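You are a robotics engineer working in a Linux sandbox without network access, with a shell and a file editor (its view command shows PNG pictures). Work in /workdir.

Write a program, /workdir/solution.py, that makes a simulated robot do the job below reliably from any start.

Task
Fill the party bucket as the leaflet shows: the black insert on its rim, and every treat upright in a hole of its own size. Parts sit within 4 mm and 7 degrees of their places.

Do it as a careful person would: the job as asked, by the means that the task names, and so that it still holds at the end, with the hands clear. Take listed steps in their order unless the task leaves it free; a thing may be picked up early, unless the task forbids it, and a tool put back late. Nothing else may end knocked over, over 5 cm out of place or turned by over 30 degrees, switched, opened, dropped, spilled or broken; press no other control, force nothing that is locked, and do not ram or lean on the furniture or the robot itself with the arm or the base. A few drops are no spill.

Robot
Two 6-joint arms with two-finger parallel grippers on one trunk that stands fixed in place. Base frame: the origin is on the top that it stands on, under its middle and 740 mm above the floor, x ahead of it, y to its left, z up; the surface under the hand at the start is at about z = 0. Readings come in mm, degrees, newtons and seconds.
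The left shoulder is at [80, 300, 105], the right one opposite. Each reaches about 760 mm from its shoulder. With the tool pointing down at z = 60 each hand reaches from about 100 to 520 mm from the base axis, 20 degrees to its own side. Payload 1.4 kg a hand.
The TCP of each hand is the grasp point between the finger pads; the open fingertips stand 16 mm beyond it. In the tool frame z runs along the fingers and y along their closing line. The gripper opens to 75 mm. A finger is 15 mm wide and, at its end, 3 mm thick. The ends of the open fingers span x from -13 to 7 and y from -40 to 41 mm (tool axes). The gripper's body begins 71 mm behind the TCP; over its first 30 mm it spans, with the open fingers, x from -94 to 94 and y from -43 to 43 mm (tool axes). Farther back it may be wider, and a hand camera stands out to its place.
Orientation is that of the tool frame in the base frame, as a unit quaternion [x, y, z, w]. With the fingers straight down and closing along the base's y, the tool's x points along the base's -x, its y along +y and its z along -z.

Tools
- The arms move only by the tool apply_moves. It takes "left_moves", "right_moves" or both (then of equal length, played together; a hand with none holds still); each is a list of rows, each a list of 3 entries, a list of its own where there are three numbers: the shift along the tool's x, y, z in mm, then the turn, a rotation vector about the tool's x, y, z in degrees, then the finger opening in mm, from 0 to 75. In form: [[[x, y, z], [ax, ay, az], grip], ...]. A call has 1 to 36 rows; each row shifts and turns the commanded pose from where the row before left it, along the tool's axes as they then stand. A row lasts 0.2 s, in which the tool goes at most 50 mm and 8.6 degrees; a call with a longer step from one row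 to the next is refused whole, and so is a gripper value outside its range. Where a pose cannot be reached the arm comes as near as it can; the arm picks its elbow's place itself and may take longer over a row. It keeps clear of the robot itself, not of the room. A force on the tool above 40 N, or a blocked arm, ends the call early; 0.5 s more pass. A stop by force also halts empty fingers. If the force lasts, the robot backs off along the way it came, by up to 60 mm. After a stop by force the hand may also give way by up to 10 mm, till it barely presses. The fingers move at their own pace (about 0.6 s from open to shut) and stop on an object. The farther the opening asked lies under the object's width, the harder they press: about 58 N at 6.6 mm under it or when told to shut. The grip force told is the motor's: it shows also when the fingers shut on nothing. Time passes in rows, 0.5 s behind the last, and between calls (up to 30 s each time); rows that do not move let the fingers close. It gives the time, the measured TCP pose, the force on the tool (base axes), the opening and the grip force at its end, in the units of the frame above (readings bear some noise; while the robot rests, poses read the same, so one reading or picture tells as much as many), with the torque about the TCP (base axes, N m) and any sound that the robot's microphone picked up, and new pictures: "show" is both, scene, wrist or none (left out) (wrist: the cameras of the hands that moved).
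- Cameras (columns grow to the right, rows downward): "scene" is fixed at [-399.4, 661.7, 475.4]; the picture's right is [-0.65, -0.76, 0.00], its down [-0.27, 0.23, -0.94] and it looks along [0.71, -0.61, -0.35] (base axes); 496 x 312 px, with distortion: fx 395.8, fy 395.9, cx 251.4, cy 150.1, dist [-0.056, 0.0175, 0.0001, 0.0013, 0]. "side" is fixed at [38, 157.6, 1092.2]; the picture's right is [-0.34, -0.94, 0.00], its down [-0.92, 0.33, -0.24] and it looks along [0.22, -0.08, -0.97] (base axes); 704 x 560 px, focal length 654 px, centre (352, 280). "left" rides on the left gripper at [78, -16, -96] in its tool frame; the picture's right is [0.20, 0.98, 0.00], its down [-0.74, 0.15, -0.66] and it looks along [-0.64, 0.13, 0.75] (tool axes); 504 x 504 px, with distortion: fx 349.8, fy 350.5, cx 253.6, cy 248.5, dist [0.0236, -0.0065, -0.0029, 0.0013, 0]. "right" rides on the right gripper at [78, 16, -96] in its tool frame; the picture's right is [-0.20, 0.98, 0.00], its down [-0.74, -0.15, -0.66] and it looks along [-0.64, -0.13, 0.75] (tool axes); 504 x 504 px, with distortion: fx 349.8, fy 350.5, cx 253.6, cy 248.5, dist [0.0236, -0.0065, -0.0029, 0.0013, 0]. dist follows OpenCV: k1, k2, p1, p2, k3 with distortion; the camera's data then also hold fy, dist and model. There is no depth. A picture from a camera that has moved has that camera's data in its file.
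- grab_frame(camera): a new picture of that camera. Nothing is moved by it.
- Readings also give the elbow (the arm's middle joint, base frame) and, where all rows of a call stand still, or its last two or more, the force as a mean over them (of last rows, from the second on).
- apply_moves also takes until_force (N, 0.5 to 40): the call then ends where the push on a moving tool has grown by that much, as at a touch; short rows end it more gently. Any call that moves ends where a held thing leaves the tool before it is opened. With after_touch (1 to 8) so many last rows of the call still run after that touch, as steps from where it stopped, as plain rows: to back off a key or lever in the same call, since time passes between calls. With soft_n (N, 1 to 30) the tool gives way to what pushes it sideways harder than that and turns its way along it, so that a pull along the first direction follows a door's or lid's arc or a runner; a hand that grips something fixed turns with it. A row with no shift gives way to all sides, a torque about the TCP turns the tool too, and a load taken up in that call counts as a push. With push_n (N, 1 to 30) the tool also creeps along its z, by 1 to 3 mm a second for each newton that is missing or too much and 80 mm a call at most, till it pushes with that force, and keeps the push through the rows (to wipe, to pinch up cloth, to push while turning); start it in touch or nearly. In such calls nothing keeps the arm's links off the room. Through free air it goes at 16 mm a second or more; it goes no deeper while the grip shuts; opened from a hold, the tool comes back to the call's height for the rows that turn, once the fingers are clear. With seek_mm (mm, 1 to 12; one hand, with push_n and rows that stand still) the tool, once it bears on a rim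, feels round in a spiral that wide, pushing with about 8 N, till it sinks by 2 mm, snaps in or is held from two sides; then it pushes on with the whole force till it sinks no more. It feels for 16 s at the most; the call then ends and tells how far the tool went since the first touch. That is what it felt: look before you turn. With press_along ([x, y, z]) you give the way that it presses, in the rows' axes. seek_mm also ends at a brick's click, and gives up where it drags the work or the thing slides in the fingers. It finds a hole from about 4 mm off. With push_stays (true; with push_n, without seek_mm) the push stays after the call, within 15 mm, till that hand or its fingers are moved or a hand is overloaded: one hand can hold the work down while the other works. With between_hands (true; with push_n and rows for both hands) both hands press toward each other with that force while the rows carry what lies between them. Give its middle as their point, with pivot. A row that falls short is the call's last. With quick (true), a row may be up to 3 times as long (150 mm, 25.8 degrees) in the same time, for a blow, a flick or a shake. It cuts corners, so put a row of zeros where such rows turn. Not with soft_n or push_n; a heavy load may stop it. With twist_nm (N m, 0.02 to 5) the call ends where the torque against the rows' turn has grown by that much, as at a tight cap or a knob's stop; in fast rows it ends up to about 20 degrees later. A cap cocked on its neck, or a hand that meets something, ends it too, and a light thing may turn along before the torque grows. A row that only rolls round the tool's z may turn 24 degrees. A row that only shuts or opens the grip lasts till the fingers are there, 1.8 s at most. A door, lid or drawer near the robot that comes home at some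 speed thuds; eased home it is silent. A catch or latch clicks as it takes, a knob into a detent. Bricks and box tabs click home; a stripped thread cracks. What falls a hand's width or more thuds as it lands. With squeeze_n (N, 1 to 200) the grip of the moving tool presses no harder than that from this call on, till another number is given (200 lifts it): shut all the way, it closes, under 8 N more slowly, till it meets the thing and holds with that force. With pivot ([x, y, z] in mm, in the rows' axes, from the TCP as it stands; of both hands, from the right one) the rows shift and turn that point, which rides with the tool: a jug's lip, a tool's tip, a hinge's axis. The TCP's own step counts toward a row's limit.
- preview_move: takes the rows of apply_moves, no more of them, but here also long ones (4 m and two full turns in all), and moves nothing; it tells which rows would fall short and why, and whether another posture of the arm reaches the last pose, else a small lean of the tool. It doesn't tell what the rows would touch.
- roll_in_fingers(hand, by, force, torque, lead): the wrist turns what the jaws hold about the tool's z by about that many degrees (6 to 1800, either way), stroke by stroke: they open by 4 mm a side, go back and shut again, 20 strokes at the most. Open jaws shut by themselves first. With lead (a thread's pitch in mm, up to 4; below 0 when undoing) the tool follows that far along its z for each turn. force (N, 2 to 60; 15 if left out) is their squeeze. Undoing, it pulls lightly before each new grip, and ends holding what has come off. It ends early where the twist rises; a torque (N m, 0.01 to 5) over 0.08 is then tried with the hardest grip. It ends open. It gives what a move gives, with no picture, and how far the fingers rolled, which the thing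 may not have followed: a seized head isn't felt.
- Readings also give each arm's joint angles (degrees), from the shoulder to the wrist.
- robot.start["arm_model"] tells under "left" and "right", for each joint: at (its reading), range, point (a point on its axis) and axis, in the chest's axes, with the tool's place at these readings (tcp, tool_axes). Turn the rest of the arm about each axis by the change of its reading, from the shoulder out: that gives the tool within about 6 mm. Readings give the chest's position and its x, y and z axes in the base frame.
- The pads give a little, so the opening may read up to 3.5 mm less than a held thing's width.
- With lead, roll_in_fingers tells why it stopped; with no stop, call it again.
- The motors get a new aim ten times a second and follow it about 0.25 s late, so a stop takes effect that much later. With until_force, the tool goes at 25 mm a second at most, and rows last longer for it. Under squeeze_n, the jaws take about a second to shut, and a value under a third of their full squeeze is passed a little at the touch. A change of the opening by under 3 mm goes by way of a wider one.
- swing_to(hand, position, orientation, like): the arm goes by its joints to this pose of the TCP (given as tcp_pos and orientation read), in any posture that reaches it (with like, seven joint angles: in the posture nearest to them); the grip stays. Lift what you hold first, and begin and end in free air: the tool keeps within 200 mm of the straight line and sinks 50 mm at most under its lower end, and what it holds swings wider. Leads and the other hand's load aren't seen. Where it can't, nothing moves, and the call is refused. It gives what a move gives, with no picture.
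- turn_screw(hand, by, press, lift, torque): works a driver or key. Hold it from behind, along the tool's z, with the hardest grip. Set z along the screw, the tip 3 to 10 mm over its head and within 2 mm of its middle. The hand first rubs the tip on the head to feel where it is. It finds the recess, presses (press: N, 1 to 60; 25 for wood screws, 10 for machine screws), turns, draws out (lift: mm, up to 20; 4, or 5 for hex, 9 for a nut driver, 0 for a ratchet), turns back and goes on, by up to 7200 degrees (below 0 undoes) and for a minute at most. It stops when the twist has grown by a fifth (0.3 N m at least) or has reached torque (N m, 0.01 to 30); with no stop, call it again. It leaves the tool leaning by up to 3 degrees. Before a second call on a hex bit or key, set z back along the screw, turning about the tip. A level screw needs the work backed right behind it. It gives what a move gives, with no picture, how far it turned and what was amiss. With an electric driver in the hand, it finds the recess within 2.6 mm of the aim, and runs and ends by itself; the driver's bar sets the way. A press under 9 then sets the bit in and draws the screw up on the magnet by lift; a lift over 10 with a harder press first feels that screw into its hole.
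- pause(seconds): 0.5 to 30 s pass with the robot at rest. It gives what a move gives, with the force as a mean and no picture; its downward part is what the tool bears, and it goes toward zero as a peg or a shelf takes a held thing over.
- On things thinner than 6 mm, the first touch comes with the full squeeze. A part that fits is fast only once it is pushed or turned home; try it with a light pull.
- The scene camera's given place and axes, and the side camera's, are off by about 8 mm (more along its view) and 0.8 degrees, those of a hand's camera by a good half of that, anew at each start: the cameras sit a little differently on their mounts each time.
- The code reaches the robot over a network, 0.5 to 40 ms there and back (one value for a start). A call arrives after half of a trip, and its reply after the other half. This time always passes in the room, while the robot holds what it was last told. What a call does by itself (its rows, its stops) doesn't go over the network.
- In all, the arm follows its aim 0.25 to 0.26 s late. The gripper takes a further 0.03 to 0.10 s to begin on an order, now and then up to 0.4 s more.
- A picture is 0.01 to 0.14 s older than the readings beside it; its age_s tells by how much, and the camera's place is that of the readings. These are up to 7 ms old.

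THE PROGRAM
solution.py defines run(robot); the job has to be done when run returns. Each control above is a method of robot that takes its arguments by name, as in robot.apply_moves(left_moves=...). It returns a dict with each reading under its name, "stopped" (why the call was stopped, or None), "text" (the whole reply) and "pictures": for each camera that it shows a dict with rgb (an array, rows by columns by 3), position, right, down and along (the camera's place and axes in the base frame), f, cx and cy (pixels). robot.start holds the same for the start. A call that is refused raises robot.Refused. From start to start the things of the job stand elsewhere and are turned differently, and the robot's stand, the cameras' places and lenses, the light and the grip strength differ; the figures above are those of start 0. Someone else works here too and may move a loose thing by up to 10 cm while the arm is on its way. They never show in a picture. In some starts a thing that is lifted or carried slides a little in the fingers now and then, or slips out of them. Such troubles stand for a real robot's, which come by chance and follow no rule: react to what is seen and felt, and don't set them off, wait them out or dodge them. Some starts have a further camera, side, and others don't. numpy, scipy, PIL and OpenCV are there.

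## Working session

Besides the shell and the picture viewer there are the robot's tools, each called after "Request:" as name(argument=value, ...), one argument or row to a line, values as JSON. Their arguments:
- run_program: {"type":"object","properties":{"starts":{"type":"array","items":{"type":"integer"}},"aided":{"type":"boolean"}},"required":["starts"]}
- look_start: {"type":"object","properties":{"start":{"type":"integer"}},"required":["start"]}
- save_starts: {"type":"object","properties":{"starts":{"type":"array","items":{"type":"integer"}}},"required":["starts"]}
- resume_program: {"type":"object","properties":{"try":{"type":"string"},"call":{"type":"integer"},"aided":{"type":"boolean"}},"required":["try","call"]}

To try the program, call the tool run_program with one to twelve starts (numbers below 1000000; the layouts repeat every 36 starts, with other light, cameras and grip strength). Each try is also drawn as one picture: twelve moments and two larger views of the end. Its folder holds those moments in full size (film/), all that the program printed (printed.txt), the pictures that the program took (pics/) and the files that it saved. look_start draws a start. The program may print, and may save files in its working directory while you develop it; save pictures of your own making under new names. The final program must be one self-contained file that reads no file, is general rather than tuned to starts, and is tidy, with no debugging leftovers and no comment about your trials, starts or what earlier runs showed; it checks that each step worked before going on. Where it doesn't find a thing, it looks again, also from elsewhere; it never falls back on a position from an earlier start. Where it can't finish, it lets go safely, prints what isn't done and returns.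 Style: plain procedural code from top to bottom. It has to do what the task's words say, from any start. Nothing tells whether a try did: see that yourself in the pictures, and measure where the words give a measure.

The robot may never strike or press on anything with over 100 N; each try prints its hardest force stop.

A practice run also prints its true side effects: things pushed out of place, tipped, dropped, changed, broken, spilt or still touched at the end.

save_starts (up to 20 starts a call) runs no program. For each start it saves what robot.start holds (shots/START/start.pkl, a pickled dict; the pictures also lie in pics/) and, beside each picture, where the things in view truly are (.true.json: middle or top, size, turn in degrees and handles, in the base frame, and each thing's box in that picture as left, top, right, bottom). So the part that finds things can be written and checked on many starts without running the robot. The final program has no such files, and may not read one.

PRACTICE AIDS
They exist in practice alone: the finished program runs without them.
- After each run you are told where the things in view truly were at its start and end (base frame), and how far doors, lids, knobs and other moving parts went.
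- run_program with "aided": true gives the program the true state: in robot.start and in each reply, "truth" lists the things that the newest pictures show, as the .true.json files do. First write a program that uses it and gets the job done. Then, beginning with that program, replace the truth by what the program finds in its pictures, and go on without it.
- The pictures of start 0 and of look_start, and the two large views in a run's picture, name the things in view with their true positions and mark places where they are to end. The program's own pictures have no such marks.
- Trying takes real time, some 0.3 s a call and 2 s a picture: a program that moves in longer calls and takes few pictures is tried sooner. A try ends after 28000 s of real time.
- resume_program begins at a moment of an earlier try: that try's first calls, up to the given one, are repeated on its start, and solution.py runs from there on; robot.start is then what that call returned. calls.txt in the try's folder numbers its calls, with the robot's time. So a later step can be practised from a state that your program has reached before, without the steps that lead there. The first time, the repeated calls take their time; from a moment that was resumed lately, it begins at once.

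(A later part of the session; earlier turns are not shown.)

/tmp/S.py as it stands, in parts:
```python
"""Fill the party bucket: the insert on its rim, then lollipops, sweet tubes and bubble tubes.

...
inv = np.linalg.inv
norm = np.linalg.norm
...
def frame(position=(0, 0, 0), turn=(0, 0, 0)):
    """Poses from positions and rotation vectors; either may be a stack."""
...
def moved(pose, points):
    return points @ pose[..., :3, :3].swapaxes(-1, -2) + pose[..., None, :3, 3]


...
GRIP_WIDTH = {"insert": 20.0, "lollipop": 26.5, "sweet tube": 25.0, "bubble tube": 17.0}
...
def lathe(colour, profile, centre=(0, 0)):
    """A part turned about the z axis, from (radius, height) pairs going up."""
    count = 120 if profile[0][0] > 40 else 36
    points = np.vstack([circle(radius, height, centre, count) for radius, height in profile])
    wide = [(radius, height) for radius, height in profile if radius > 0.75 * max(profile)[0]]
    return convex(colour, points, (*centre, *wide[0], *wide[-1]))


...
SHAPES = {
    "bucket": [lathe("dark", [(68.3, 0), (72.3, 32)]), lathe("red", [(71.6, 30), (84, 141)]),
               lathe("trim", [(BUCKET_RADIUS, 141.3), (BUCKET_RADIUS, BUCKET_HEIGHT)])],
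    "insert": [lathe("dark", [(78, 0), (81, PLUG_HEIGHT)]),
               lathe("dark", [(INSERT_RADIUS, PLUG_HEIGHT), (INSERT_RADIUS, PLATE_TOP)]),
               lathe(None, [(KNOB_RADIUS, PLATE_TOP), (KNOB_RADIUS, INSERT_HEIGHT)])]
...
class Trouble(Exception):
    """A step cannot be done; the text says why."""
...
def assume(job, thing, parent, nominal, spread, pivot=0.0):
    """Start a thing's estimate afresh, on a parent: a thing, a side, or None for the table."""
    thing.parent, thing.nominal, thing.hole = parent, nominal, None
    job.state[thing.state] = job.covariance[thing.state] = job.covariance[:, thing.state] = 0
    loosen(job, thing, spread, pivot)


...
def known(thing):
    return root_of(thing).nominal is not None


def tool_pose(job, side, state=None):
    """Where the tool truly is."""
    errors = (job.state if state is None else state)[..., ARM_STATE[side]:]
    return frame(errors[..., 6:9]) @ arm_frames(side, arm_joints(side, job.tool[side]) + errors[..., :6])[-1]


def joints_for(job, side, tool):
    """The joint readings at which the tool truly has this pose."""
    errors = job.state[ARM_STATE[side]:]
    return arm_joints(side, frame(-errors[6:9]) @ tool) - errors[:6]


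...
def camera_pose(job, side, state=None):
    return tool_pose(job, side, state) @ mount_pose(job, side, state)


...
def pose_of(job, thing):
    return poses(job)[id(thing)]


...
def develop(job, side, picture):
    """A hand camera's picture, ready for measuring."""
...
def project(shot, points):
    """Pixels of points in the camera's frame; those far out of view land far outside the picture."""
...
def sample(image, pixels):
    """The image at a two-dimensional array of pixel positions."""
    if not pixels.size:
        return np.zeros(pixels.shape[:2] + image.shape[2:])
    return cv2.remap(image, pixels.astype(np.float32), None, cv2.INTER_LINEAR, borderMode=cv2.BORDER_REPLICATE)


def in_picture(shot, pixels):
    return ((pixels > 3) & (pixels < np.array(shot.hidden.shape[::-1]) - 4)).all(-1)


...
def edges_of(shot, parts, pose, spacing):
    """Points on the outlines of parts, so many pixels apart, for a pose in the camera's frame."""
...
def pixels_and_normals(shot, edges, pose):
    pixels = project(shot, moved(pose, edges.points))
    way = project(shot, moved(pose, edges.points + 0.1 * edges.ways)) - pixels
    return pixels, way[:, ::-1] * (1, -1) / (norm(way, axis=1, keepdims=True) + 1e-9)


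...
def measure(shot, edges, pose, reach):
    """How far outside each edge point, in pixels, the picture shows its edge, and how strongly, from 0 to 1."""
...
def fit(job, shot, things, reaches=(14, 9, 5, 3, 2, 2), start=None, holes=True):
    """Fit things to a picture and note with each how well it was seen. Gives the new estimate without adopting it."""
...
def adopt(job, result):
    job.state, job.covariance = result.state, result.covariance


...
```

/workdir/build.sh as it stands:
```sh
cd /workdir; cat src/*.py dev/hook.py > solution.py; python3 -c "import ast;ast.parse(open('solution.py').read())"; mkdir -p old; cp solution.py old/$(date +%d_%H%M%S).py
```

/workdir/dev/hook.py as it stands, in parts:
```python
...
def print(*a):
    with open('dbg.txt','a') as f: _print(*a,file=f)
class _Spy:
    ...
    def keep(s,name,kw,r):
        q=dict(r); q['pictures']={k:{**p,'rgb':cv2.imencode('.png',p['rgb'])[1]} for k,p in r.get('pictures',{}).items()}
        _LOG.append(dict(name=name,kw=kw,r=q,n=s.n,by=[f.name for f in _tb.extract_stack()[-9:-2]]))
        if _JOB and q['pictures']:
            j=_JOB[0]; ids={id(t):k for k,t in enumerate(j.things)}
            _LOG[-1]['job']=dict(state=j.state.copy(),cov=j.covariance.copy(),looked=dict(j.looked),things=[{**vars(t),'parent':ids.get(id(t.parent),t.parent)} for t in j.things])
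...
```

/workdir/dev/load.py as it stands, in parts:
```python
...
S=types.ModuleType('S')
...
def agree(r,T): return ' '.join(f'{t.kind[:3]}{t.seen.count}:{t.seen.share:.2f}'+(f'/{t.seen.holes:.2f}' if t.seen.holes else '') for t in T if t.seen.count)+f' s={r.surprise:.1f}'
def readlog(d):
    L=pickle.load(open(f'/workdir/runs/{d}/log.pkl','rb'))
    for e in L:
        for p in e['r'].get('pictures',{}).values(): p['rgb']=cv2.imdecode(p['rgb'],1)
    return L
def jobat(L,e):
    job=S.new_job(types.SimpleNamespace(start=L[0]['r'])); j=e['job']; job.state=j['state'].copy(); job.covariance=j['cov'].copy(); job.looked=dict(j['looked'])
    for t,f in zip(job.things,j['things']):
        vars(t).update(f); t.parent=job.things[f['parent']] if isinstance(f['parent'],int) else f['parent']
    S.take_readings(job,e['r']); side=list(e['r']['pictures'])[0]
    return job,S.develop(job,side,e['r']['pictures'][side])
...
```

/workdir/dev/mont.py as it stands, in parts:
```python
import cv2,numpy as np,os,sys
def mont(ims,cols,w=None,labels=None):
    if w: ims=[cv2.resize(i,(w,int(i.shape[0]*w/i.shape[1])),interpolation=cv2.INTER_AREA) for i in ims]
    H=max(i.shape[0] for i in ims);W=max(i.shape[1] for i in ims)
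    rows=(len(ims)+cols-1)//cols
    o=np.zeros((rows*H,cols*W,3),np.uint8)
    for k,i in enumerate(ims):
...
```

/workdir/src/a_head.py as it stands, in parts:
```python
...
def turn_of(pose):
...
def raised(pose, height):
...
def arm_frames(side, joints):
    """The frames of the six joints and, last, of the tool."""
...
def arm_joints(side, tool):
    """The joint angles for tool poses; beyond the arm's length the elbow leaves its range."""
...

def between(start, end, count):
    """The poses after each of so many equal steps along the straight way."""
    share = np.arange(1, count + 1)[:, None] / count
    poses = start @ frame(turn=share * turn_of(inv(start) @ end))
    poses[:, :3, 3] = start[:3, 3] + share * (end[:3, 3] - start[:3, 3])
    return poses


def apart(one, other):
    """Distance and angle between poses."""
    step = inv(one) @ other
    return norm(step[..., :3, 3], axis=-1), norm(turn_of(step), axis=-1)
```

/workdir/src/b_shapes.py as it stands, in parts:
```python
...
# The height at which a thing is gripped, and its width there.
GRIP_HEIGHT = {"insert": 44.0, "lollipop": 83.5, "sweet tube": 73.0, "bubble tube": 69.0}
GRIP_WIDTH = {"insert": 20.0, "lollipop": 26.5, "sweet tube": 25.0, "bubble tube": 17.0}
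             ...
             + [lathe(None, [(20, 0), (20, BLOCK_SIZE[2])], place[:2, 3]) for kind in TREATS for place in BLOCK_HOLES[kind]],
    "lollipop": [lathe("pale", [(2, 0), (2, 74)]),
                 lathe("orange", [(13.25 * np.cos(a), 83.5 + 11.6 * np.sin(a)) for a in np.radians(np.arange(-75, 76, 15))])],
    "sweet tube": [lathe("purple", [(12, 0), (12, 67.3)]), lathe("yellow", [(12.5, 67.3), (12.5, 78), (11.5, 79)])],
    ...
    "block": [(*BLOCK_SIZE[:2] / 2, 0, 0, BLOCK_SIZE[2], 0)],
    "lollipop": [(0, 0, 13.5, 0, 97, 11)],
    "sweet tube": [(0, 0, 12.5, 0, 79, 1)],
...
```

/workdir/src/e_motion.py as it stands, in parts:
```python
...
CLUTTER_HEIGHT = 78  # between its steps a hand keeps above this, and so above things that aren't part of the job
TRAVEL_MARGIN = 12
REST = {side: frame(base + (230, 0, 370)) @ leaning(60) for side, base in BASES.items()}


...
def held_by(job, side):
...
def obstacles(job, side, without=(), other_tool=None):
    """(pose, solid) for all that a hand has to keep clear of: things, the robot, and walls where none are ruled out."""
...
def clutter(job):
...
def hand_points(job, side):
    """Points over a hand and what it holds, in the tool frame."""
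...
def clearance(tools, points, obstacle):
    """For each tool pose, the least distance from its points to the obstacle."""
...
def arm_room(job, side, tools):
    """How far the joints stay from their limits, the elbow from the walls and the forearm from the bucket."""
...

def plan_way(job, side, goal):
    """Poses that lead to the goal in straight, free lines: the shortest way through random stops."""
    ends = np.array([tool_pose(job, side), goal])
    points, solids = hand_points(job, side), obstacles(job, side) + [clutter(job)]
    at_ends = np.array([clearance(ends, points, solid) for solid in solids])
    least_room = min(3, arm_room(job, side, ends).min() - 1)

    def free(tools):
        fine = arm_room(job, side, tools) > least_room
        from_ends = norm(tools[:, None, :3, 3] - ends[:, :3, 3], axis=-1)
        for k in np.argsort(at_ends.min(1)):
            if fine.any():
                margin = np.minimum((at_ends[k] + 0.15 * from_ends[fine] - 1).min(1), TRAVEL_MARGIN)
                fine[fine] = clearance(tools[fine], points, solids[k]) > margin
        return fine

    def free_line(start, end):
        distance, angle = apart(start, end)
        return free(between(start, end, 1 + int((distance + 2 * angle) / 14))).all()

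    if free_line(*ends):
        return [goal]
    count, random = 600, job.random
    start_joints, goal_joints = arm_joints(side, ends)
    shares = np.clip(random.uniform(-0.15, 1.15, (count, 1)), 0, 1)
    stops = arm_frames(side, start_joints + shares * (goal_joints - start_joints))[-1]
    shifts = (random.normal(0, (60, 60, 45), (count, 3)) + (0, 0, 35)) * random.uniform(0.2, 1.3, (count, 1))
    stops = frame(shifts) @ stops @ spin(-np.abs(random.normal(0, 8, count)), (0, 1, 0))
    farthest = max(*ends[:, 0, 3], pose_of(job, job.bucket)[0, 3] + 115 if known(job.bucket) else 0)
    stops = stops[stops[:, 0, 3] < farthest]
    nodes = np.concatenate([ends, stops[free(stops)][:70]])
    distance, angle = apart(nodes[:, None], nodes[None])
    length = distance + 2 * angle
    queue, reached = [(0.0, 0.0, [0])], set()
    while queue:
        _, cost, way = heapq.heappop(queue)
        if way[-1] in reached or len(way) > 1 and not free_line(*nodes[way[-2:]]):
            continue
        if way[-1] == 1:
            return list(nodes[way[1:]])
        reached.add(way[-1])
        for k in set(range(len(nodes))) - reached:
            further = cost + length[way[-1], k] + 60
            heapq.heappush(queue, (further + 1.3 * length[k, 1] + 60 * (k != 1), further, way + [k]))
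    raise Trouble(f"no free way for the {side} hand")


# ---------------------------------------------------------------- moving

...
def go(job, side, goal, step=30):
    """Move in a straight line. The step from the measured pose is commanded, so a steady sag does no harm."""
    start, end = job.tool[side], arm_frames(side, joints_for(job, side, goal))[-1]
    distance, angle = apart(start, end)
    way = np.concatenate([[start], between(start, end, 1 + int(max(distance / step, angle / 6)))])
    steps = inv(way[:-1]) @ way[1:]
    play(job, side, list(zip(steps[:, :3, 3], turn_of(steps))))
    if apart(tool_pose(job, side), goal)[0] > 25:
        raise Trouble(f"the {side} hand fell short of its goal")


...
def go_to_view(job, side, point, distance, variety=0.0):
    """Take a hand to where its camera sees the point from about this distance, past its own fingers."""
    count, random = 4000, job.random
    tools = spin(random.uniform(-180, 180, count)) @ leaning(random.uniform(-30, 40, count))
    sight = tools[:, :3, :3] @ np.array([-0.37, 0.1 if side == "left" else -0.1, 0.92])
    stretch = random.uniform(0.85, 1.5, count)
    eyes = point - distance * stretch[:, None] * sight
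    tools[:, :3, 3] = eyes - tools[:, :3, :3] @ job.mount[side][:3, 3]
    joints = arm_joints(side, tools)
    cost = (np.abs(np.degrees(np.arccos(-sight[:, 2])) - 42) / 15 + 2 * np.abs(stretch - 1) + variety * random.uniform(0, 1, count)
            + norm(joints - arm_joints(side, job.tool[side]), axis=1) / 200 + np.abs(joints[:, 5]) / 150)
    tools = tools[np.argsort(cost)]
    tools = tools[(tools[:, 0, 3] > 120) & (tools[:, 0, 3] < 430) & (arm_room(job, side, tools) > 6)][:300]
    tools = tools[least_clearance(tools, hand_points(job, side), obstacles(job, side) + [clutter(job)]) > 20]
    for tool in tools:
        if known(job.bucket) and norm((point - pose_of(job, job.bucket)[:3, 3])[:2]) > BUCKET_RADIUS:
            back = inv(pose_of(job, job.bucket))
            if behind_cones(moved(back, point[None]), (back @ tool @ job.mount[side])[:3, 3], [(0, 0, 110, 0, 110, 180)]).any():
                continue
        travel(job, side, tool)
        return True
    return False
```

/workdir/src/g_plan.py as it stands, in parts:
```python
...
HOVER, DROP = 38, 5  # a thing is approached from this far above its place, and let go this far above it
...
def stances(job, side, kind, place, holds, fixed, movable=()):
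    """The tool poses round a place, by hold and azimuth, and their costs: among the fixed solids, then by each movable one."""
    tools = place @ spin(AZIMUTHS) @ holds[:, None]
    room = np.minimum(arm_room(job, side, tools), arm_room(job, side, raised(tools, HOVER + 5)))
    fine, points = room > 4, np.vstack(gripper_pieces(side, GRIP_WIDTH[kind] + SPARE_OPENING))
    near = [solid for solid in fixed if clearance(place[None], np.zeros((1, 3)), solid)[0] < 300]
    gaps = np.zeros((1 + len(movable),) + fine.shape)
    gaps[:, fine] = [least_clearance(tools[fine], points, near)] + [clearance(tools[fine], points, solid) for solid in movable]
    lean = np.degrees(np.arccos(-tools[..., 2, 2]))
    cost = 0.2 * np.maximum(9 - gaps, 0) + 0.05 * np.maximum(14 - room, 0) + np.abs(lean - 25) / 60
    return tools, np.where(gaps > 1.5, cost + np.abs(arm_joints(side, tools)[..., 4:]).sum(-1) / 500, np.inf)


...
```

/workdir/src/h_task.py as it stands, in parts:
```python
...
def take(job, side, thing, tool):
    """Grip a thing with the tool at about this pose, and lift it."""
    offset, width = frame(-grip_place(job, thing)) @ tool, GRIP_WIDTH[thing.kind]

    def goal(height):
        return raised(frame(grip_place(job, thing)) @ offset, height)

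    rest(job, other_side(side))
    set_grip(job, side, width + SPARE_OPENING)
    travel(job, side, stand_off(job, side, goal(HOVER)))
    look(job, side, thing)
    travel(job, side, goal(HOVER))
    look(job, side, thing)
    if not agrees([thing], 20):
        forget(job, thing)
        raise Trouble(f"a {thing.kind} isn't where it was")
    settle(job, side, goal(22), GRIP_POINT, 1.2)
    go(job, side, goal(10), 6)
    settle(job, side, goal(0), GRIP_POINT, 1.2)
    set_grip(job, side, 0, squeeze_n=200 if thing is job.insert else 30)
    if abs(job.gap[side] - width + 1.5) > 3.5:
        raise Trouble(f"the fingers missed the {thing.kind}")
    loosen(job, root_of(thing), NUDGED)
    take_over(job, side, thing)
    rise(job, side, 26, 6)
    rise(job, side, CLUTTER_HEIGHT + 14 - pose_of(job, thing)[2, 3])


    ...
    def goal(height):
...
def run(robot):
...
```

View /tmp/v.png

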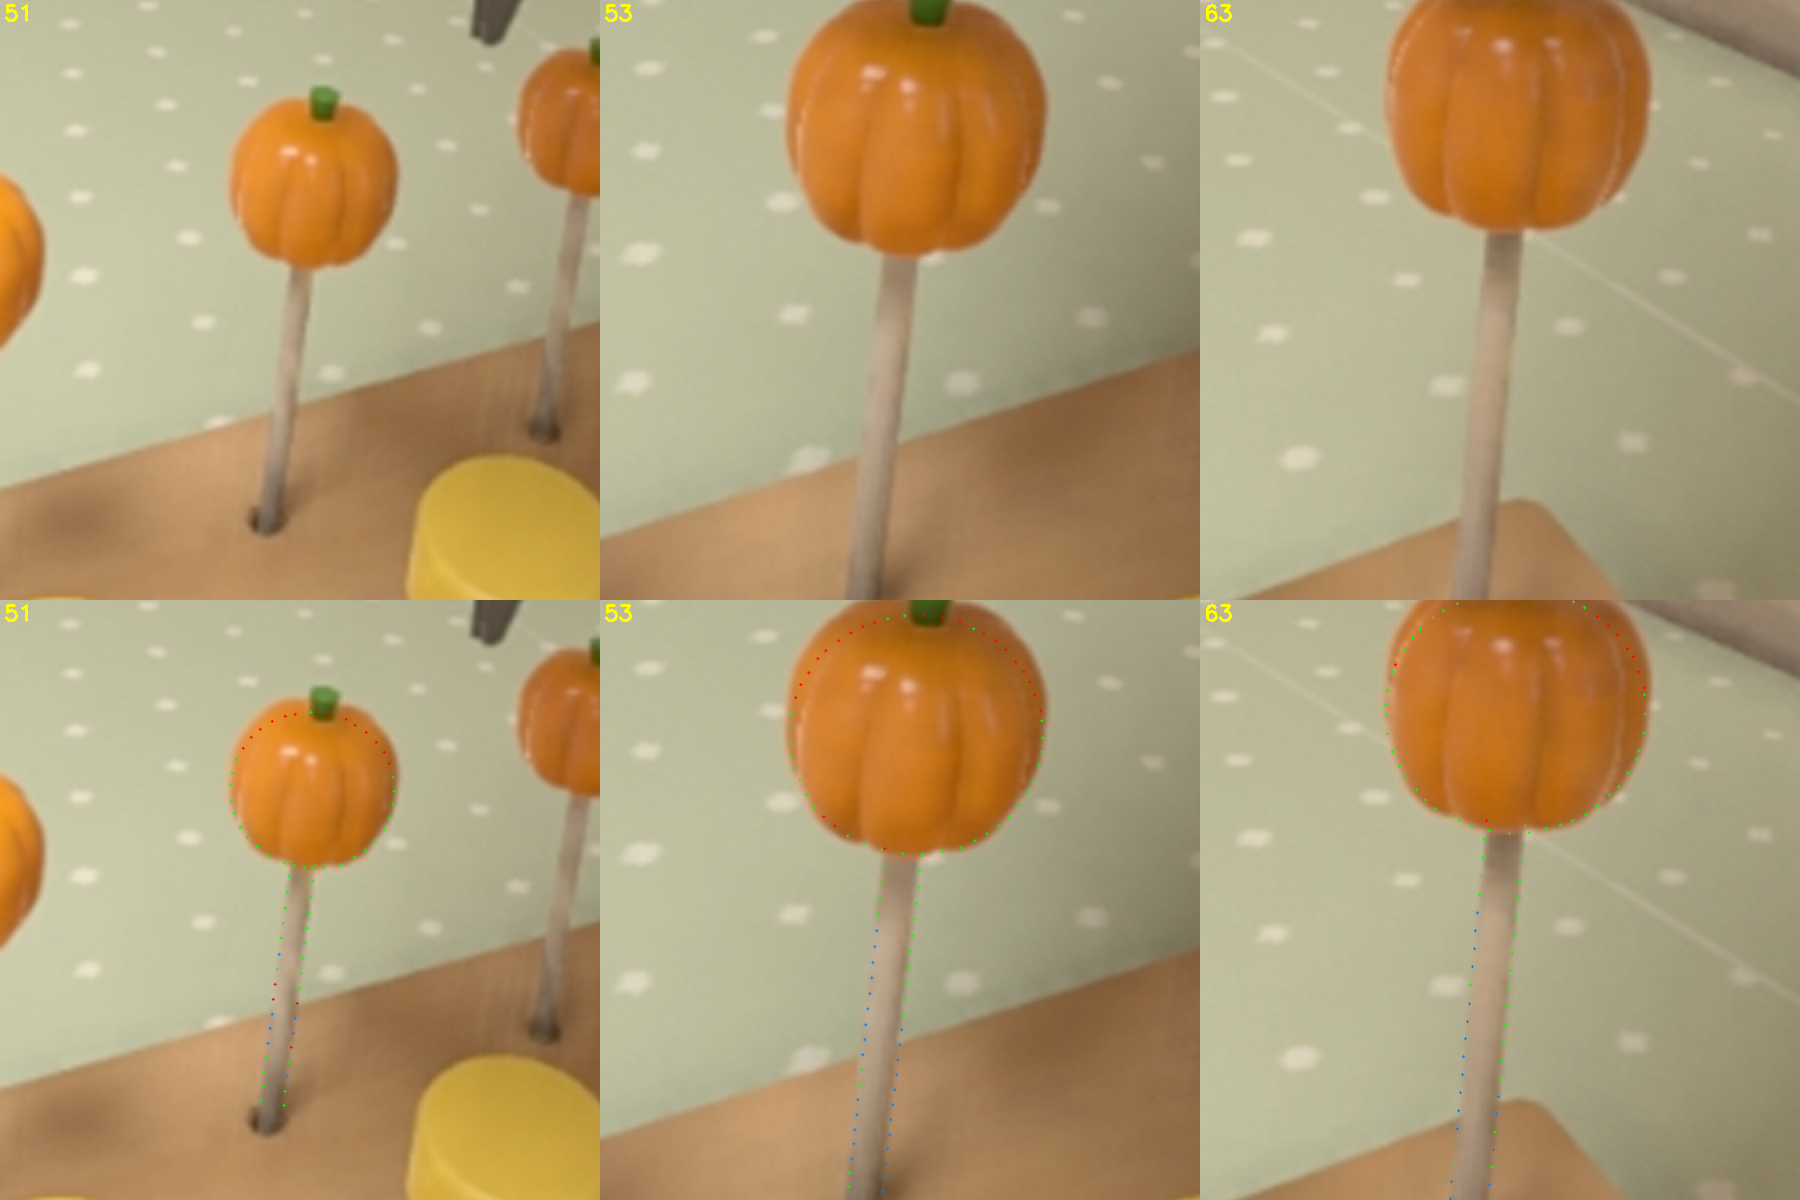

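```bash
cd /workdir/dev; export OMP_NUM_THREADS=1 OPENBLAS_NUM_THREADS=1; cat > geo6.py <<'EOF'
from load import *
from scipy.optimize import least_squares
L=readlog('012_start0'); data=[]
def head(p):
    r,zc,h,n=p[:4]; a=np.radians(np.arange(-84,85,12.))
    return S.lathe('orange',[(r*np.cos(t)**(2/n),zc+h*np.sign(t)*abs(np.sin(t))**(2/n)) for t in a])
# fit without the lollipops first, then measure the outlines
e0=[e for e in L if e['n']==51][0]
job,sh=jobat(L,e0)
obs=[]
for n in (51,53,56,58,61,63):
    e=[e for e in L if e['n']==n and 'job' in e][0]; j2,sh=jobat(L,e); job.tool=j2.tool; job.gap=j2.gap
    S.develop(job,'left',e['r']['pictures']['left'])
    T=[t for t in job.things if t.kind!='lollipop']; r=S.fit(job,sh,T); S.adopt(job,r); print(n,agree(r,T))
    C=S.inv(S.camera_pose(job,'left'))
    for k in range(3,7):
        P=C@S.pose_of(job,job.things[k]); ed=S.edges_of(sh,[head((13.3,84,12.5,2.3))],P,3)
        px,nr=S.pixels_and_normals(sh,ed,P); keep=S.in_picture(sh,px)&(S.sample(sh.hidden,px[None])[0]==0)
        if keep.mean()<.95: continue
        o,st=S.measure(sh,ed,P,9); obs.append((n,k,sh,P,(px+o[:,None]*nr)[st>.5]))
print(len(obs))
def res(x):
    out=[]; pts=head(x[:4]).points
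    for i,(n,k,sh,P,q) in enumerate(obs):
        u=S.project(sh,S.moved(P@S.frame((x[4+2*(k-3)],x[5+2*(k-3)],0)),pts))+x[12+2*i:14+2*i]
        a=np.arctan2(*(q-u.mean(0)).T[::-1]); d=np.c_[np.cos(a),np.sin(a)]
        h=cv2.convexHull(u.astype(np.float32))
        c=u[cv2.convexHull(u.astype(np.float32),returnPoints=False)[:,0]]; w=np.roll(c,-1,0)-c; nn=w[:,::-1]*(1,-1); nn/=np.linalg.norm(nn,axis=1)[:,None]
        out.append(((q[:,None]-c)*nn).sum(-1).max(1)); out.append(x[12+2*i:14+2*i]*2)
    return np.concatenate(out)
r=least_squares(res,np.r_[13.3,84,12.5,2.3,np.zeros(8+2*len(obs))],loss='soft_l1',f_scale=.5,diff_step=None,x_scale=1.)
print(r.x[:4],r.x[4:12],np.median(abs(r.fun)),np.mean(abs(r.fun)<1.3)); print(r.x[12:])
EOF
python3 geo6.py
```

```text
51 blo116:0.99 swe33:0.91 swe66:0.95 swe64:0.97 swe56:0.95 s=3.4
53 blo114:0.96 swe24:0.75 swe65:0.83 swe13:0.23 s=7.3
56 blo93:0.98 swe15:1.00 swe51:0.96 swe63:0.92 s=3.7
58 blo106:0.97 swe33:0.76 swe69:0.83 s=5.3
61 blo62:1.00 swe13:1.00 swe41:0.95 s=3.4
63 blo64:0.98 swe31:1.00 s=2.6
17
[13.1  86.32 11.47  2.75] [-0.97 -1.68 -1.63 -1.79 -1.43 -1.69 -1.31 -1.03] 0.28543733338810745 0.9465899753492194
[-1.17 -0.07 -0.89 -0.1  -0.07 -0.26  0.05 -0.66  0.15  0.3   0.35  0.36  1.77  0.01  1.94 -0.39 -1.04  0.16 -0.06  0.   -0.03 -0.26  0.04  0.49  1.78  0.11 -0.06  0.28  0.07  0.06 -1.42
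 -0.28 -0.29 -0.51]
```

```bash
cd /workdir; export OMP_NUM_THREADS=1 OPENBLAS_NUM_THREADS=1; python3 - <<'EOF'
import re
p='src/b_shapes.py'; s=open(p).read()
s=s.replace('''    "lollipop": [lathe("pale", [(2, 0), (2, 74)]),
                 lathe("orange", [(13.25 * np.cos(a), 83.5 + 11.6 * np.sin(a)) for a in np.radians(np.arange(-75, 76, 15))])],''','''    "lollipop": [lathe("pale", [(1.85, 0), (1.85, 76)]),
                 lathe("orange", [(13.1 * np.cos(a) ** 0.73, 86.4 + 11.5 * np.sign(a) * np.abs(np.sin(a)) ** 0.73)
                                  for a in np.radians(np.arange(-84, 85, 12))])],''')
s=s.replace('"lollipop": 83.5,','"lollipop": 86.4,').replace('"lollipop": [(0, 0, 13.5, 0, 97, 11)]','"lollipop": [(0, 0, 13.5, 0, 99, 9)]')
open(p,'w').write(s)
EOF
cd dev; python3 - <<'EOF'
from load import *
L=readlog('012_start0')
for e in L[60:]: print(e['n'],e['name'],e['by'][-4:],e['r']['left_tcp_pos'],e['r']['left_finger_gap'],e['r']['left_gripper_force'],e['r']['left_wrist_force'],e['r']['left_joint angles'], [ (t['centre'],t['tilt']) for t in e['r'].get('truth',[]) if 'lolli' in t['name']][-1:])
lay=pickle.load(open('lay.pkl','rb')); print(type(lay)); k=list(lay)[0] if isinstance(lay,dict) else 0; print(k,lay[k])
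EOF
```

```text
60 apply_moves ['take', 'travel', 'go', 'play'] [314.4, -150.3, 171.5] 33.2 0.0 [1.8, -4.6, 2.1] [61.1, 31.1, 0.0, 59.8, 50.6, 92.6, 3.5] [([355.0, -205.0, 54.0], 2)]
61 apply_moves ['take', 'look', 'take_shot', 'play'] [314.3, -150.4, 171.0] 33.2 0.1 [0.7, -1.3, 0.5] [61.1, 31.2, 0.0, 59.8, 50.7, 92.5, 3.5] [([355.0, -205.0, 54.0], 2)]
62 apply_moves ['take', 'travel', 'go', 'play'] [353.0, -193.4, 129.1] 33.2 0.1 [-3.3, 5.8, -2.3] [59.7, 46.2, 0.0, 44.8, 50.0, 92.2, 2.8] [([355.0, -205.0, 54.0], 2)]
63 apply_moves ['take', 'look', 'take_shot', 'play'] [353.5, -193.8, 129.4] 33.2 0.0 [-1.0, -0.6, -0.1] [59.7, 46.1, 0.0, 45.0, 49.7, 92.3, 2.8] [([355.0, -205.0, 54.0], 2)]
64 apply_moves ['take', 'settle', 'go', 'play'] [356.7, -196.1, 112.3] 33.2 0.1 [-4.6, 5.7, -2.9] [59.4, 46.8, 0.0, 47.5, 46.7, 91.8, 2.5] [([355.0, -205.0, 54.0], 2)]
65 apply_moves ['take', 'settle', 'go', 'play'] [355.7, -197.7, 113.6] 33.2 0.0 [-3.0, 6.4, -2.5] [59.8, 47.1, 0.0, 46.8, 47.1, 92.4, 2.5] [([355.0, -205.0, 54.0], 2)]
66 apply_moves ['g', 'take', 'go', 'play'] [356.5, -196.1, 95.2] 33.2 0.0 [2.7, -4.8, 1.2] [59.6, 46.8, 0.0, 51.3, 43.6, 92.2, 2.5] [([355.0, -205.0, 54.0], 2)]
67 apply_moves ['take', 'settle', 'go', 'play'] [356.2, -197.2, 92.8] 33.2 0.0 [3.4, -4.7, 1.9] [59.6, 46.5, 0.0, 52.6, 42.3, 91.8, 2.5] [([355.0, -205.0, 54.0], 2)]
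68 apply_moves ['g', 'take', 'set_grip', 'play'] [355.7, -197.9, 93.6] 26.1 25.9 [-0.8, -0.4, -0.6] [59.6, 46.0, 0.0, 53.3, 41.6, 91.8, 2.6] [([353.0, -206.0, 56.0], 1)]
69 apply_moves ['take', 'rise', 'go', 'play'] [356.1, -198.3, 123.0] 26.1 25.8 [-1.1, 1.4, -0.9] [59.6, 47.5, 0.0, 44.1, 49.1, 91.8, 2.6] [([354.0, -207.0, 86.0], 1)]
70 apply_moves ['take', 'rise', 'go', 'play'] [354.7, -197.3, 153.6] 26.1 25.8 [0.0, 1.5, -0.5] [59.6, 52.5, 0.0, 27.5, 60.8, 91.7, 2.6] [([353.0, -207.0, 117.0], 1)]
71 apply_moves ['run', 'rise', 'go', 'play'] [355.1, -197.3, 155.7] 26.1 25.9 [-0.5, 1.8, -0.8] [59.6, 53.6, 0.0, 24.9, 62.4, 91.7, 2.6] [([353.0, -207.0, 119.0], 1)]
72 apply_moves ['run', 'rise', 'go', 'play'] [355.1, -197.4, 155.9] 26.1 26.1 [0.5, 1.4, -0.1] [59.6, 53.6, 0.0, 24.9, 62.4, 91.8, 2.6] [([353.0, -207.0, 119.0], 1)]
<class 'dict'>
0 {'N': {'party bucket': [{'name': 'party bucket', 'centre': [310.0, 128.0, 72.0], 'size': [174.0, 174.0, 144.0], 'yaw': 179.0, 'tilt': 0, 'foot_top_z': [0.0, 144.0], 'box': [-6, -13, 47, 29]}], 'treat insert': [{'name': 'treat insert', 'centre': [261.0, 354.0, 25.0], 'size': [178.0, 178.0, 49.0], 'yaw': -80.0, 'tilt': 0, 'foot_top_z': [0.0, 49.0], 'box': [303, -14, 515, 79]}], 'sweet tube': [{'name': 'sweet tube', 'centre': [325.0, -22.0, 45.0], 'size': [25.0, 25.0, 79.0], 'yaw': 46.0, 'tilt': 0, 'foot_top_z': [5.0, 84.0]}, {'name': 'sweet tube', 'centre': [313.0, -79.0, 45.0], 'size': [25.0, 25.0, 79.0], 'yaw': 83.0, 'tilt': 0, 'foot_top_z': [5.0, 84.0]}, {'name': 'sweet tube', 'centre': [302.0, -136.0, 45.0], 'size': [25.0, 25.0, 79.0], 'yaw': 120.0, 'tilt': 0, 'foot_top_z': [5.0, 84.0]}, {'name': 'sweet tube', 'centre': [290.0, -192.0, 45.0], 'size': [25.0, 25.0, 79.0], 'yaw': 157.0, 'tilt': 0, 'foot_top_z': [5.0, 84.0]}], 'bubble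 tube': [{'name': 'bubble tube', 'centre': [262.0, -9.0, 43.0], 'size': [17.0, 17.0, 75.0], 'yaw': -102.0, 'tilt': 0, 'foot_top_z': [5.0, 80.0]}, {'name': 'bubble tube', 'centre': [251.0, -66.0, 43.0], 'size': [17.0, 17.0, 75.0], 'yaw': -65.0, 'tilt': 0, 'foot_top_z': [5.0, 80.0]}, {'name': 'bubble tube', 'centre': [239.0, -123.0, 43.0], 'size': [17.0, 17.0, 75.0], 'yaw': -28.0, 'tilt': 0, 'foot_top_z': [5.0, 80.0]}, {'name': 'bubble tube', 'centre': [227.0, -180.0, 43.0], 'size': [17.0, 17.0, 75.0], 'yaw': 9.0, 'tilt': 0, 'foot_top_z': [5.0, 80.0]}], 'pumpkin lollipop': [{'name': 'pumpkin lollipop', 'centre': [387.0, -36.0, 54.0], 'size': [27.0, 27.0, 98.0], 'yaw': -166.0, 'tilt': 2, 'foot_top_z': [4.0, 104.0]}, {'name': 'pumpkin lollipop', 'centre': [377.0, -93.0, 54.0], 'size': [27.0, 27.0, 98.0], 'yaw': -129.0, 'tilt': 2, 'foot_top_z': [4.0, 104.0]}, {'name': 'pumpkin lollipop', 'centre': [366.0, -149.0, 54.0], 'size': [27.0, 27.0, 98.0], 'yaw': -92.0, 'tilt': 2, 'foot_top_z': [4.0, 104.0]}, {'name': 'pumpkin lollipop', 'centre': [355.0, -205.0, 54.0], 'size': [27.0, 27.0, 98.0], 'yaw': -55.0, 'tilt': 2, 'foot_top_z': [4.0, 104.0]}], 'ball of twine': [{'name': 'ball of twine', 'centre': [271.0, -342.0, 36.0], 'size': [74.0, 74.0, 72.0], 'yaw': -78.0, 'tilt': 0, 'foot_top_z': [0.0, 72.0]}], 'leaflet': [{'name': 'leaflet', 'centre': [581.0, 288.0, 133.0], 'size': [420.0, 193.0, 265.0], 'yaw': -86.0, 'tilt': 0, 'foot_top_z': [0.0, 265.0], 'box': [-4, 204, 513, 507]}]}, 'block': array([ 307.37, -107.01]), 'byaw': np.float64(258.5), 'n': 12, 'bucket': array([310., 128.]), 'insert': array([261., 354.]), 'iyaw': -80.0}
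```

```bash
cd /workdir; export OMP_NUM_THREADS=1 OPENBLAS_NUM_THREADS=1; python3 - <<'EOF'
p='src/a_head.py'; s=open(p).read()
a=s.index('def between(start, end, count):'); b=s.index('def apart(')
s=s[:a]+s[b:]
s=s.replace('''    return norm(step[..., :3, 3], axis=-1), norm(turn_of(step), axis=-1)
''','''    return norm(step[..., :3, 3], axis=-1), norm(turn_of(step), axis=-1)


def sweep(side, start, end, shift, turn):
    """The tool poses while the joints turn evenly from start to end, at most this shift and turn apart."""
    tools = arm_frames(side, np.linspace(start, end, 9))[-1]
    distances, angles = apart(tools[:-1], tools[1:])
    count = 2 + int(8 * max(distances.max() / shift, angles.max() / turn))
    return arm_frames(side, np.linspace(start, end, count))[-1]
''')
open(p,'w').write(s)

p='src/e_motion.py'; s=open(p).read()
a=s.index('def plan_way(job'); b=s.index('# ---------------------------------------------------------------- moving')
s=s[:a]+'''def plan_way(job, side, goal):
    """Poses that lead freely to the goal: the shortest way through random stops."""
    ends = np.array([tool_pose(job, side), goal])
    points, solids = hand_points(job, side), obstacles(job, side) + [clutter(job)]
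    at_ends = np.array([clearance(ends, points, solid) for solid in solids])
    least_room = min(3, arm_room(job, side, ends).min() - 1)
    farthest = max(*ends[:, 0, 3], pose_of(job, job.bucket)[0, 3] + 90 if known(job.bucket) else 0) + 25

    def free(tools):
        fine = (arm_room(job, side, tools) > least_room) & (tools[:, 0, 3] < farthest)
        from_ends = norm(tools[:, None, :3, 3] - ends[:, :3, 3], axis=-1)
        for k in np.argsort(at_ends.min(1)):
            if fine.any():
                margin = np.minimum((at_ends[k] + 0.15 * from_ends[fine] - 1).min(1), TRAVEL_MARGIN)
                fine[fine] = clearance(tools[fine], points, solids[k]) > margin
        return fine

    def free_line(start, end):
        return free(sweep(side, start, end, 14, 7)).all()

    start, end = arm_joints(side, ends)
    if free_line(start, end):
        return [goal]
    for spread in (1.0, 1.5, 2.0):
        count, random = 600, job.random
        shares = np.clip(random.uniform(-0.25, 1.25, (count, 1)), 0, 1)
        stops = start + shares * (end - start) + random.normal((0, -5, -3, 0, 0, 0), (8, 12, 12, 12, 5, 5), (count, 6)) * random.uniform(0.1, spread, (count, 1))
        nodes = np.vstack([start, end, stops[free(arm_frames(side, stops)[-1])][:int(60 * spread)]])
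        tools = arm_frames(side, nodes)[-1]
        distance, angle = apart(tools[:, None], tools[None])
        length = distance + 2 * angle
        queue, reached = [(0.0, 0.0, [0])], set()
        while queue:
            _, cost, way = heapq.heappop(queue)
            if way[-1] in reached or len(way) > 1 and not free_line(*nodes[way[-2:]]):
                continue
            if way[-1] == 1:
                return list(tools[way[1:]])
            reached.add(way[-1])
            for k in set(range(len(nodes))) - reached:
                further = cost + length[way[-1], k] + 60
                heapq.heappush(queue, (further + 1.3 * length[k, 1] + 60 * (k != 1), further, way + [k]))
    raise Trouble(f"no free way for the {side} hand")


'''+s[b:]
a=s.index('    """Move in a straight line.'); b=s.index('    steps = inv(way[:-1])')
s=s[:a]+'''    """Move directly to the goal. The step from the measured pose is commanded, so a steady sag does no harm."""
    way = sweep(side, arm_joints(side, job.tool[side]), joints_for(job, side, goal), step, 6)
'''+s[b:]
open(p,'w').write(s)

p='src/g_plan.py'; s=open(p).read()
s=s.replace("arm_room(job, side, raised(tools, HOVER + 5)))","arm_room(job, side, raised(tools, max(HOVER + 5, CARRY_HEIGHT - place[2, 3]))))")
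s=s.replace('''    cost = 0.2 * np.maximum(9 - gaps, 0) + 0.05 * np.maximum(14 - room, 0) + np.abs(lean - 25) / 60
    return tools, np.where(gaps > 1.5, cost + np.abs(arm_joints(side, tools)[..., 4:]).sum(-1) / 500, np.inf)''','''    joints = arm_joints(side, tools)
    cost = (0.2 * np.maximum(9 - gaps, 0) + 0.05 * np.maximum(14 - room, 0) + np.abs(lean - 25) / 60
            + np.maximum(80 - joints[..., 2], 0) / 60 + np.abs(joints[..., 4:]).sum(-1) / 500)
    return tools, np.where(gaps > 1.5, cost, np.inf)''')
open(p,'w').write(s)
p='src/e_motion.py'; s=open(p).read()
s=s.replace("TRAVEL_MARGIN = 12\n","TRAVEL_MARGIN = 12\nCARRY_HEIGHT = CLUTTER_HEIGHT + 14\n")
open(p,'w').write(s)
p='src/h_task.py'; s=open(p).read()
s=s.replace("CLUTTER_HEIGHT + 14 -","CARRY_HEIGHT -")
open(p,'w').write(s)
EOF
cat > dev/kin.py <<'EOF'
# kinematic dry run of the planning on the true layouts
from load import *
import time, traceback
from scipy.spatial.transform import Rotation as R
lay=pickle.load(open('/workdir/dev/lay.pkl','rb')); L0=readlog('012_start0')[0]['r']
class Fake:
    def __init__(s):
        s.start=L0; s.rows=0; s.calls=0; s.path=[]
        s.T={k:S.frame(L0[k+'_tcp_pos'],np.degrees(R.from_quat(L0[k+'_orientation']).as_rotvec())) for k in S.BASES}; s.gap={k:75. for k in S.BASES}
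    def apply_moves(s,**kw):
        s.calls+=1
        for k in S.BASES:
            for sh,tu,g in kw.get(k+'_moves',[]):
                assert S.norm(sh)<=50 and S.norm(tu)<=8.6,(sh,tu)
                s.T[k]=s.T[k]@S.frame(sh,tu); s.rows+=1
                if g==0 and s.gap[k]!=0 and not S.held_by(s.job,k): s.gap[k]=s.width-1
                elif g>0: s.gap[k]=g
        r={'stopped':None}
        for k in S.BASES: r[k+'_tcp_pos']=s.T[k][:3,3]; r[k+'_orientation']=R.from_matrix(s.T[k][:3,:3]).as_quat(); r[k+'_finger_gap']=s.gap[k]; r[k+'_wrist_force']=[0,0,0]
        return r
out=[]
S.print=lambda *a: out.append(' '.join(map(str,a))) if isinstance(a[0],Exception) or 'not' in str(a[0]) else None
S.look=lambda *a,**k: None; S.agrees=lambda *a,**k: True
_new=S.new_job; _take=S.take; _put=S.put_treat; _way=S.plan_way
def new_job(robot):
    robot.job=_new(robot); return robot.job
def search(job):
    l=job.robot.lay
    for t,p,y in((job.bucket,l['bucket'],0),(job.insert,l['insert'],l['iyaw']),(job.block,l['block'],l['byaw'])):
        S.assume(job,t,None,S.frame((*p,0),(0,0,y)),S.ON_TABLE)
        ac=S.moved(S.pose_of(job,t),S.SHAPES[t.kind][0].points)[:,1]; job.width={"left": max(job.width["left"], ac.max()), "right": max(job.width["right"], -ac.min())}
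def take(job,side,thing,tool,*a):
    job.robot.width=S.GRIP_WIDTH[thing.kind]; out.append(f'{side[0]}{thing.kind[0]}{np.degrees(np.arccos(-tool[2,2])):.0f}'); return _take(job,side,thing,tool,*a)
def plan_way(job,side,goal):
    t=time.time(); w=_way(job,side,goal); job.robot.path.append((len(w),time.time()-t)); return w
S.new_job,S.search,S.take,S.plan_way=new_job,search,take,plan_way
S.develop=lambda *a: None; S.fit=lambda job,*a,**k: types.SimpleNamespace(state=job.state,covariance=job.covariance,surprise=0)
if __name__=='__main__':
  for n in (map(int,sys.argv[1:]) if sys.argv[1:] else lay):
    if n not in lay: continue
    f=Fake(); f.lay=lay[n]; out.clear(); t=time.time()
    try: S.run(f)
    except Exception as e: out.append('CRASH '+traceback.format_exc()[-400:])
    p=np.array(f.path); print(n,sum(t.parent is f.job.insert for t in f.job.treats),f'calls {f.calls} rows {f.rows} stops {p[:,0].max():.0f} slow {p[:,1].max():.1f} cpu {time.time()-t:.0f}',' '.join(out),flush=True)
EOF
cd dev; (python3 kin.py $(seq 0 2 35) > /tmp/k0.txt &  python3 kin.py $(seq 1 2 35) > /tmp/k1.txt; wait); cat /tmp/k0.txt /tmp/k1.txt | sort -n | cut -c1-260
```

```text
Still running in the background as job /tmp/bash_jobs.1000/f7e301fb93d2 (pid 3436).
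```

```bash
cat /tmp/k0.txt /tmp/k1.txt | sort -n | cut -c1-260
```

```text
0 12 calls 248 rows 1037 stops 3 slow 4.3 cpu 36 li25 ll30 rl40 ll35 ll40 ls35 ls30 ls25 rs40 lb35 rb35 lb25 lb40
1 12 calls 244 rows 1025 stops 3 slow 4.8 cpu 37 li25 ll30 ll30 rl40 ll40 ls30 ls35 rs35 ls25 lb40 rb45 lb40 lb30
2 12 calls 242 rows 1005 stops 2 slow 3.9 cpu 35 li25 ll35 rl40 ll30 ll45 ls30 rs35 ls30 ls35 lb30 lb40 rb45 rb45
3 12 calls 245 rows 1080 stops 3 slow 1.8 cpu 30 li25 ll30 rl40 ll30 ll30 ls30 ls25 rs35 ls35 lb25 lb30 lb40 rb45
4 12 calls 243 rows 1009 stops 4 slow 5.7 cpu 39 li25 ll35 ll30 rl40 rl40 ls30 rs35 ls25 ls35 lb40 lb30 rb45 rb45
5 12 calls 246 rows 1016 stops 3 slow 2.6 cpu 38 li25 ll30 ll30 rl35 ll35 ls35 ls25 ls25 ls35 lb35 lb25 lb45 rb35
6 12 calls 242 rows 1064 stops 3 slow 3.9 cpu 35 li25 ll35 ll35 rl40 ll45 ls30 ls25 rs40 ls35 rb35 lb35 lb25 lb45
7 12 calls 249 rows 1043 stops 3 slow 4.1 cpu 38 li25 ll30 rl35 ll35 ll35 ls25 ls25 rs35 ls35 rb35 lb25 lb35 lb40
9 12 calls 249 rows 995 stops 4 slow 5.4 cpu 48 li25 ll30 ll30 ll45 ll35 ls30 ls30 ls35 ls25 rb40 lb25 lb35 lb30
10 12 calls 250 rows 1072 stops 3 slow 4.7 cpu 44 li25 rl35 rl35 rl35 ll35 rs35 ls25 rs30 ls35 rb35 lb35 lb25 lb45
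11 12 calls 242 rows 1039 stops 3 slow 4.3 cpu 33 li25 ll30 ll35 rl40 ll45 ls25 rs40 ls35 ls30 lb40 lb25 rb40 lb40
12 12 calls 249 rows 1073 stops 3 slow 1.5 cpu 29 ri25 rl30 rl30 rl50 rl35 rs30 rs25 rs50 rs30 lb50 rb30 rb25 rb50
13 12 calls 251 rows 1070 stops 3 slow 3.6 cpu 40 li25 rl45 ll35 rl40 ll40 rs35 ls30 ls40 ls30 lb35 lb25 rb35 lb50
14 12 calls 247 rows 1082 stops 4 slow 11.5 cpu 48 li25 rl40 ll35 ll30 rl40 ls25 rs35 rs35 ls30 rb35 lb50 lb25 rb50
15 12 calls 252 rows 1075 stops 4 slow 3.4 cpu 40 ri25 rl30 rl30 rl50 rl30 rs30 rs25 rs50 rs30 rb35 rb25 lb50 rb50
16 12 calls 241 rows 1072 stops 3 slow 1.3 cpu 32 li25 ll35 rl40 ll30 ll30 rs35 ls25 ls30 ls35 lb40 rb40 lb25 lb30
17 12 calls 249 rows 1035 stops 4 slow 7.3 cpu 45 ri25 rl30 rl35 rl50 rl35 rs25 rs25 rs35 rs50 rb25 rb35 rb50 rb45
18 12 calls 247 rows 993 stops 4 slow 2.5 cpu 36 ri25 rl35 rl35 rl30 rl50 rs25 rs30 rs35 rs40 rb35 rb25 rb50 rb50
19 12 calls 236 rows 1067 stops 3 slow 2.5 cpu 34 li25 ll30 ll35 rl45 ll40 ls25 ls25 ls35 ls40 lb40 lb25 rb45 lb40
20 12 calls 243 rows 1036 stops 3 slow 3.7 cpu 32 li25 ll35 ll30 rl40 rl40 ls25 ls30 ls35 rs35 lb40 lb25 rb35 lb40
21 12 calls 251 rows 1028 stops 4 slow 6.7 cpu 46 ri25 rl35 rl35 rl30 rl50 rs30 rs30 rs25 rs50 rb35 rb25 rb50 rb50
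22 12 calls 248 rows 1025 stops 4 slow 5.8 cpu 42 ri25 rl30 rl35 rl50 rl35 rs30 rs25 rs25 rs45 rb25 rb35 rb25 rb40
23 12 calls 244 rows 1073 stops 3 slow 1.9 cpu 35 li25 ll35 rl40 ll30 ll30 ls25 ls25 rs35 ls35 lb40 lb25 rb40 lb30
24 12 calls 244 rows 1062 stops 3 slow 3.7 cpu 34 li25 ll35 rl45 ll30 ll45 ls30 ls25 rs35 ls35 rb45 lb40 rb45 lb30
25 12 calls 240 rows 1051 stops 3 slow 4.3 cpu 34 li25 ll45 ll45 rl50 rl45 ls40 rs40 ls30 ls30 rb45 lb35 lb25 lb40
26 12 calls 243 rows 1073 stops 3 slow 4.3 cpu 37 li25 ll30 ll30 rl40 ll35 ls30 ls30 ls25 ls40 rb40 lb30 lb35 lb50
27 12 calls 248 rows 1094 stops 3 slow 6.7 cpu 44 li25 ll35 ll25 rl40 ll30 ls25 ls25 rs35 ls35 rb35 lb25 lb40 rb50
28 12 calls 246 rows 1046 stops 3 slow 3.9 cpu 38 li25 ll30 ll35 rl40 ll40 ls25 ls25 ls35 rs35 lb25 rb35 lb30 lb40
29 12 calls 243 rows 981 stops 3 slow 1.9 cpu 35 li25 ll35 ll40 ll30 rl40 rs35 rs35 ls30 ls35 rb35 lb30 lb50 lb25
30 12 calls 243 rows 1053 stops 3 slow 3.8 cpu 34 li25 ll30 rl40 ll30 ll30 ls30 ls30 ls25 ls35 lb40 lb40 rb45 lb30
32 12 calls 246 rows 979 stops 3 slow 4.7 cpu 40 li25 ll30 ll35 rl40 ll40 ls25 ls25 ls35 rs35 rb35 lb25 lb45 lb30
```

```bash
cd /workdir; sleep 20; tail -n 2 /tmp/k0.txt /tmp/k1.txt | cut -c1-200; sh build.sh
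```

```text
==> /tmp/k0.txt <==
30 12 calls 243 rows 1053 stops 3 slow 3.8 cpu 34 li25 ll30 rl40 ll30 ll30 ls30 ls30 ls25 ls35 lb40 lb40 rb45 lb30
32 12 calls 246 rows 979 stops 3 slow 4.7 cpu 40 li25 ll30 ll35 rl40 ll40 ls25 ls25 ls35 rs35 rb35 lb25 lb45 lb30

==> /tmp/k1.txt <==
29 12 calls 243 rows 981 stops 3 slow 1.9 cpu 35 li25 ll35 ll40 ll30 rl40 rs35 rs35 ls30 ls35 rb35 lb30 lb50 lb25
33 12 calls 252 rows 1049 stops 3 slow 3.4 cpu 41 ri25 rl30 ll35 rl40 rl35 rs25 ls30 rs35 ls35 lb35 lb50 rb40 rb30
```

Request:
run_program(
  starts=[0],
  aided=true,
)

```text
start 0: the program ran to its end; ended at 417 s after 148 calls; force stops 0; side effects: none; picture: runs/013_start0/film.png
truly, at the start (base frame, mm): party bucket middle [310.0, 128.0, 72.0], turned 179.0 degrees; treat insert middle [261.0, 354.0, 25.0], turned -80.0 degrees; sweet tube middle [325.0, -22.0, 45.0], turned 46.0 degrees; sweet tube middle [313.0, -79.0, 45.0], turned 83.0 degrees; sweet tube middle [302.0, -136.0, 45.0], turned 120.0 degrees; sweet tube middle [290.0, -192.0, 45.0], turned 157.0 degrees; bubble tube middle [262.0, -9.0, 43.0], turned -102.0 degrees; bubble tube middle [251.0, -66.0, 43.0], turned -65.0 degrees; bubble tube middle [239.0, -123.0, 43.0], turned -28.0 degrees; bubble tube middle [227.0, -180.0, 43.0], turned 9.0 degrees; pumpkin lollipop middle [387.0, -36.0, 54.0], turned -166.0 degrees; pumpkin lollipop middle [377.0, -93.0, 54.0], turned -129.0 degrees; pumpkin lollipop middle [366.0, -149.0, 54.0], turned -92.0 degrees; pumpkin lollipop middle [355.0, -205.0, 54.0], turned -55.0 degrees; ball of twine middle [271.0, -342.0, 36.0], turned -78.0 degrees; leaflet middle [581.0, 288.0, 133.0], turned -86.0 degrees
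truly, at the end (base frame, mm): party bucket middle [310.0, 128.0, 72.0], turned 179.0 degrees; treat insert middle [261.0, 354.0, 25.0], turned -80.0 degrees; sweet tube middle [325.0, -22.0, 45.0], turned 46.0 degrees; sweet tube middle [313.0, -79.0, 45.0], turned 83.0 degrees; sweet tube middle [302.0, -136.0, 45.0], turned 120.0 degrees; sweet tube middle [290.0, -192.0, 45.0], turned 157.0 degrees; bubble tube middle [262.0, -9.0, 43.0], turned -102.0 degrees; bubble tube middle [251.0, -66.0, 43.0], turned -65.0 degrees; bubble tube middle [239.0, -123.0, 43.0], turned -28.0 degrees; bubble tube middle [227.0, -180.0, 43.0], turned 9.0 degrees; pumpkin lollipop middle [387.0, -36.0, 54.0], turned -166.0 degrees; pumpkin lollipop middle [377.0, -93.0, 54.0], turned -129.0 degrees; pumpkin lollipop middle [366.0, -149.0, 54.0], turned -92.0 degrees; pumpkin lollipop middle [355.0, -205.0, 54.0], turned -55.0 degrees; ball of twine middle [271.0, -342.0, 36.0], turned -78.0 degrees; treat block middle [307.0, -107.0, 13.0], turned -102.0 degrees
```

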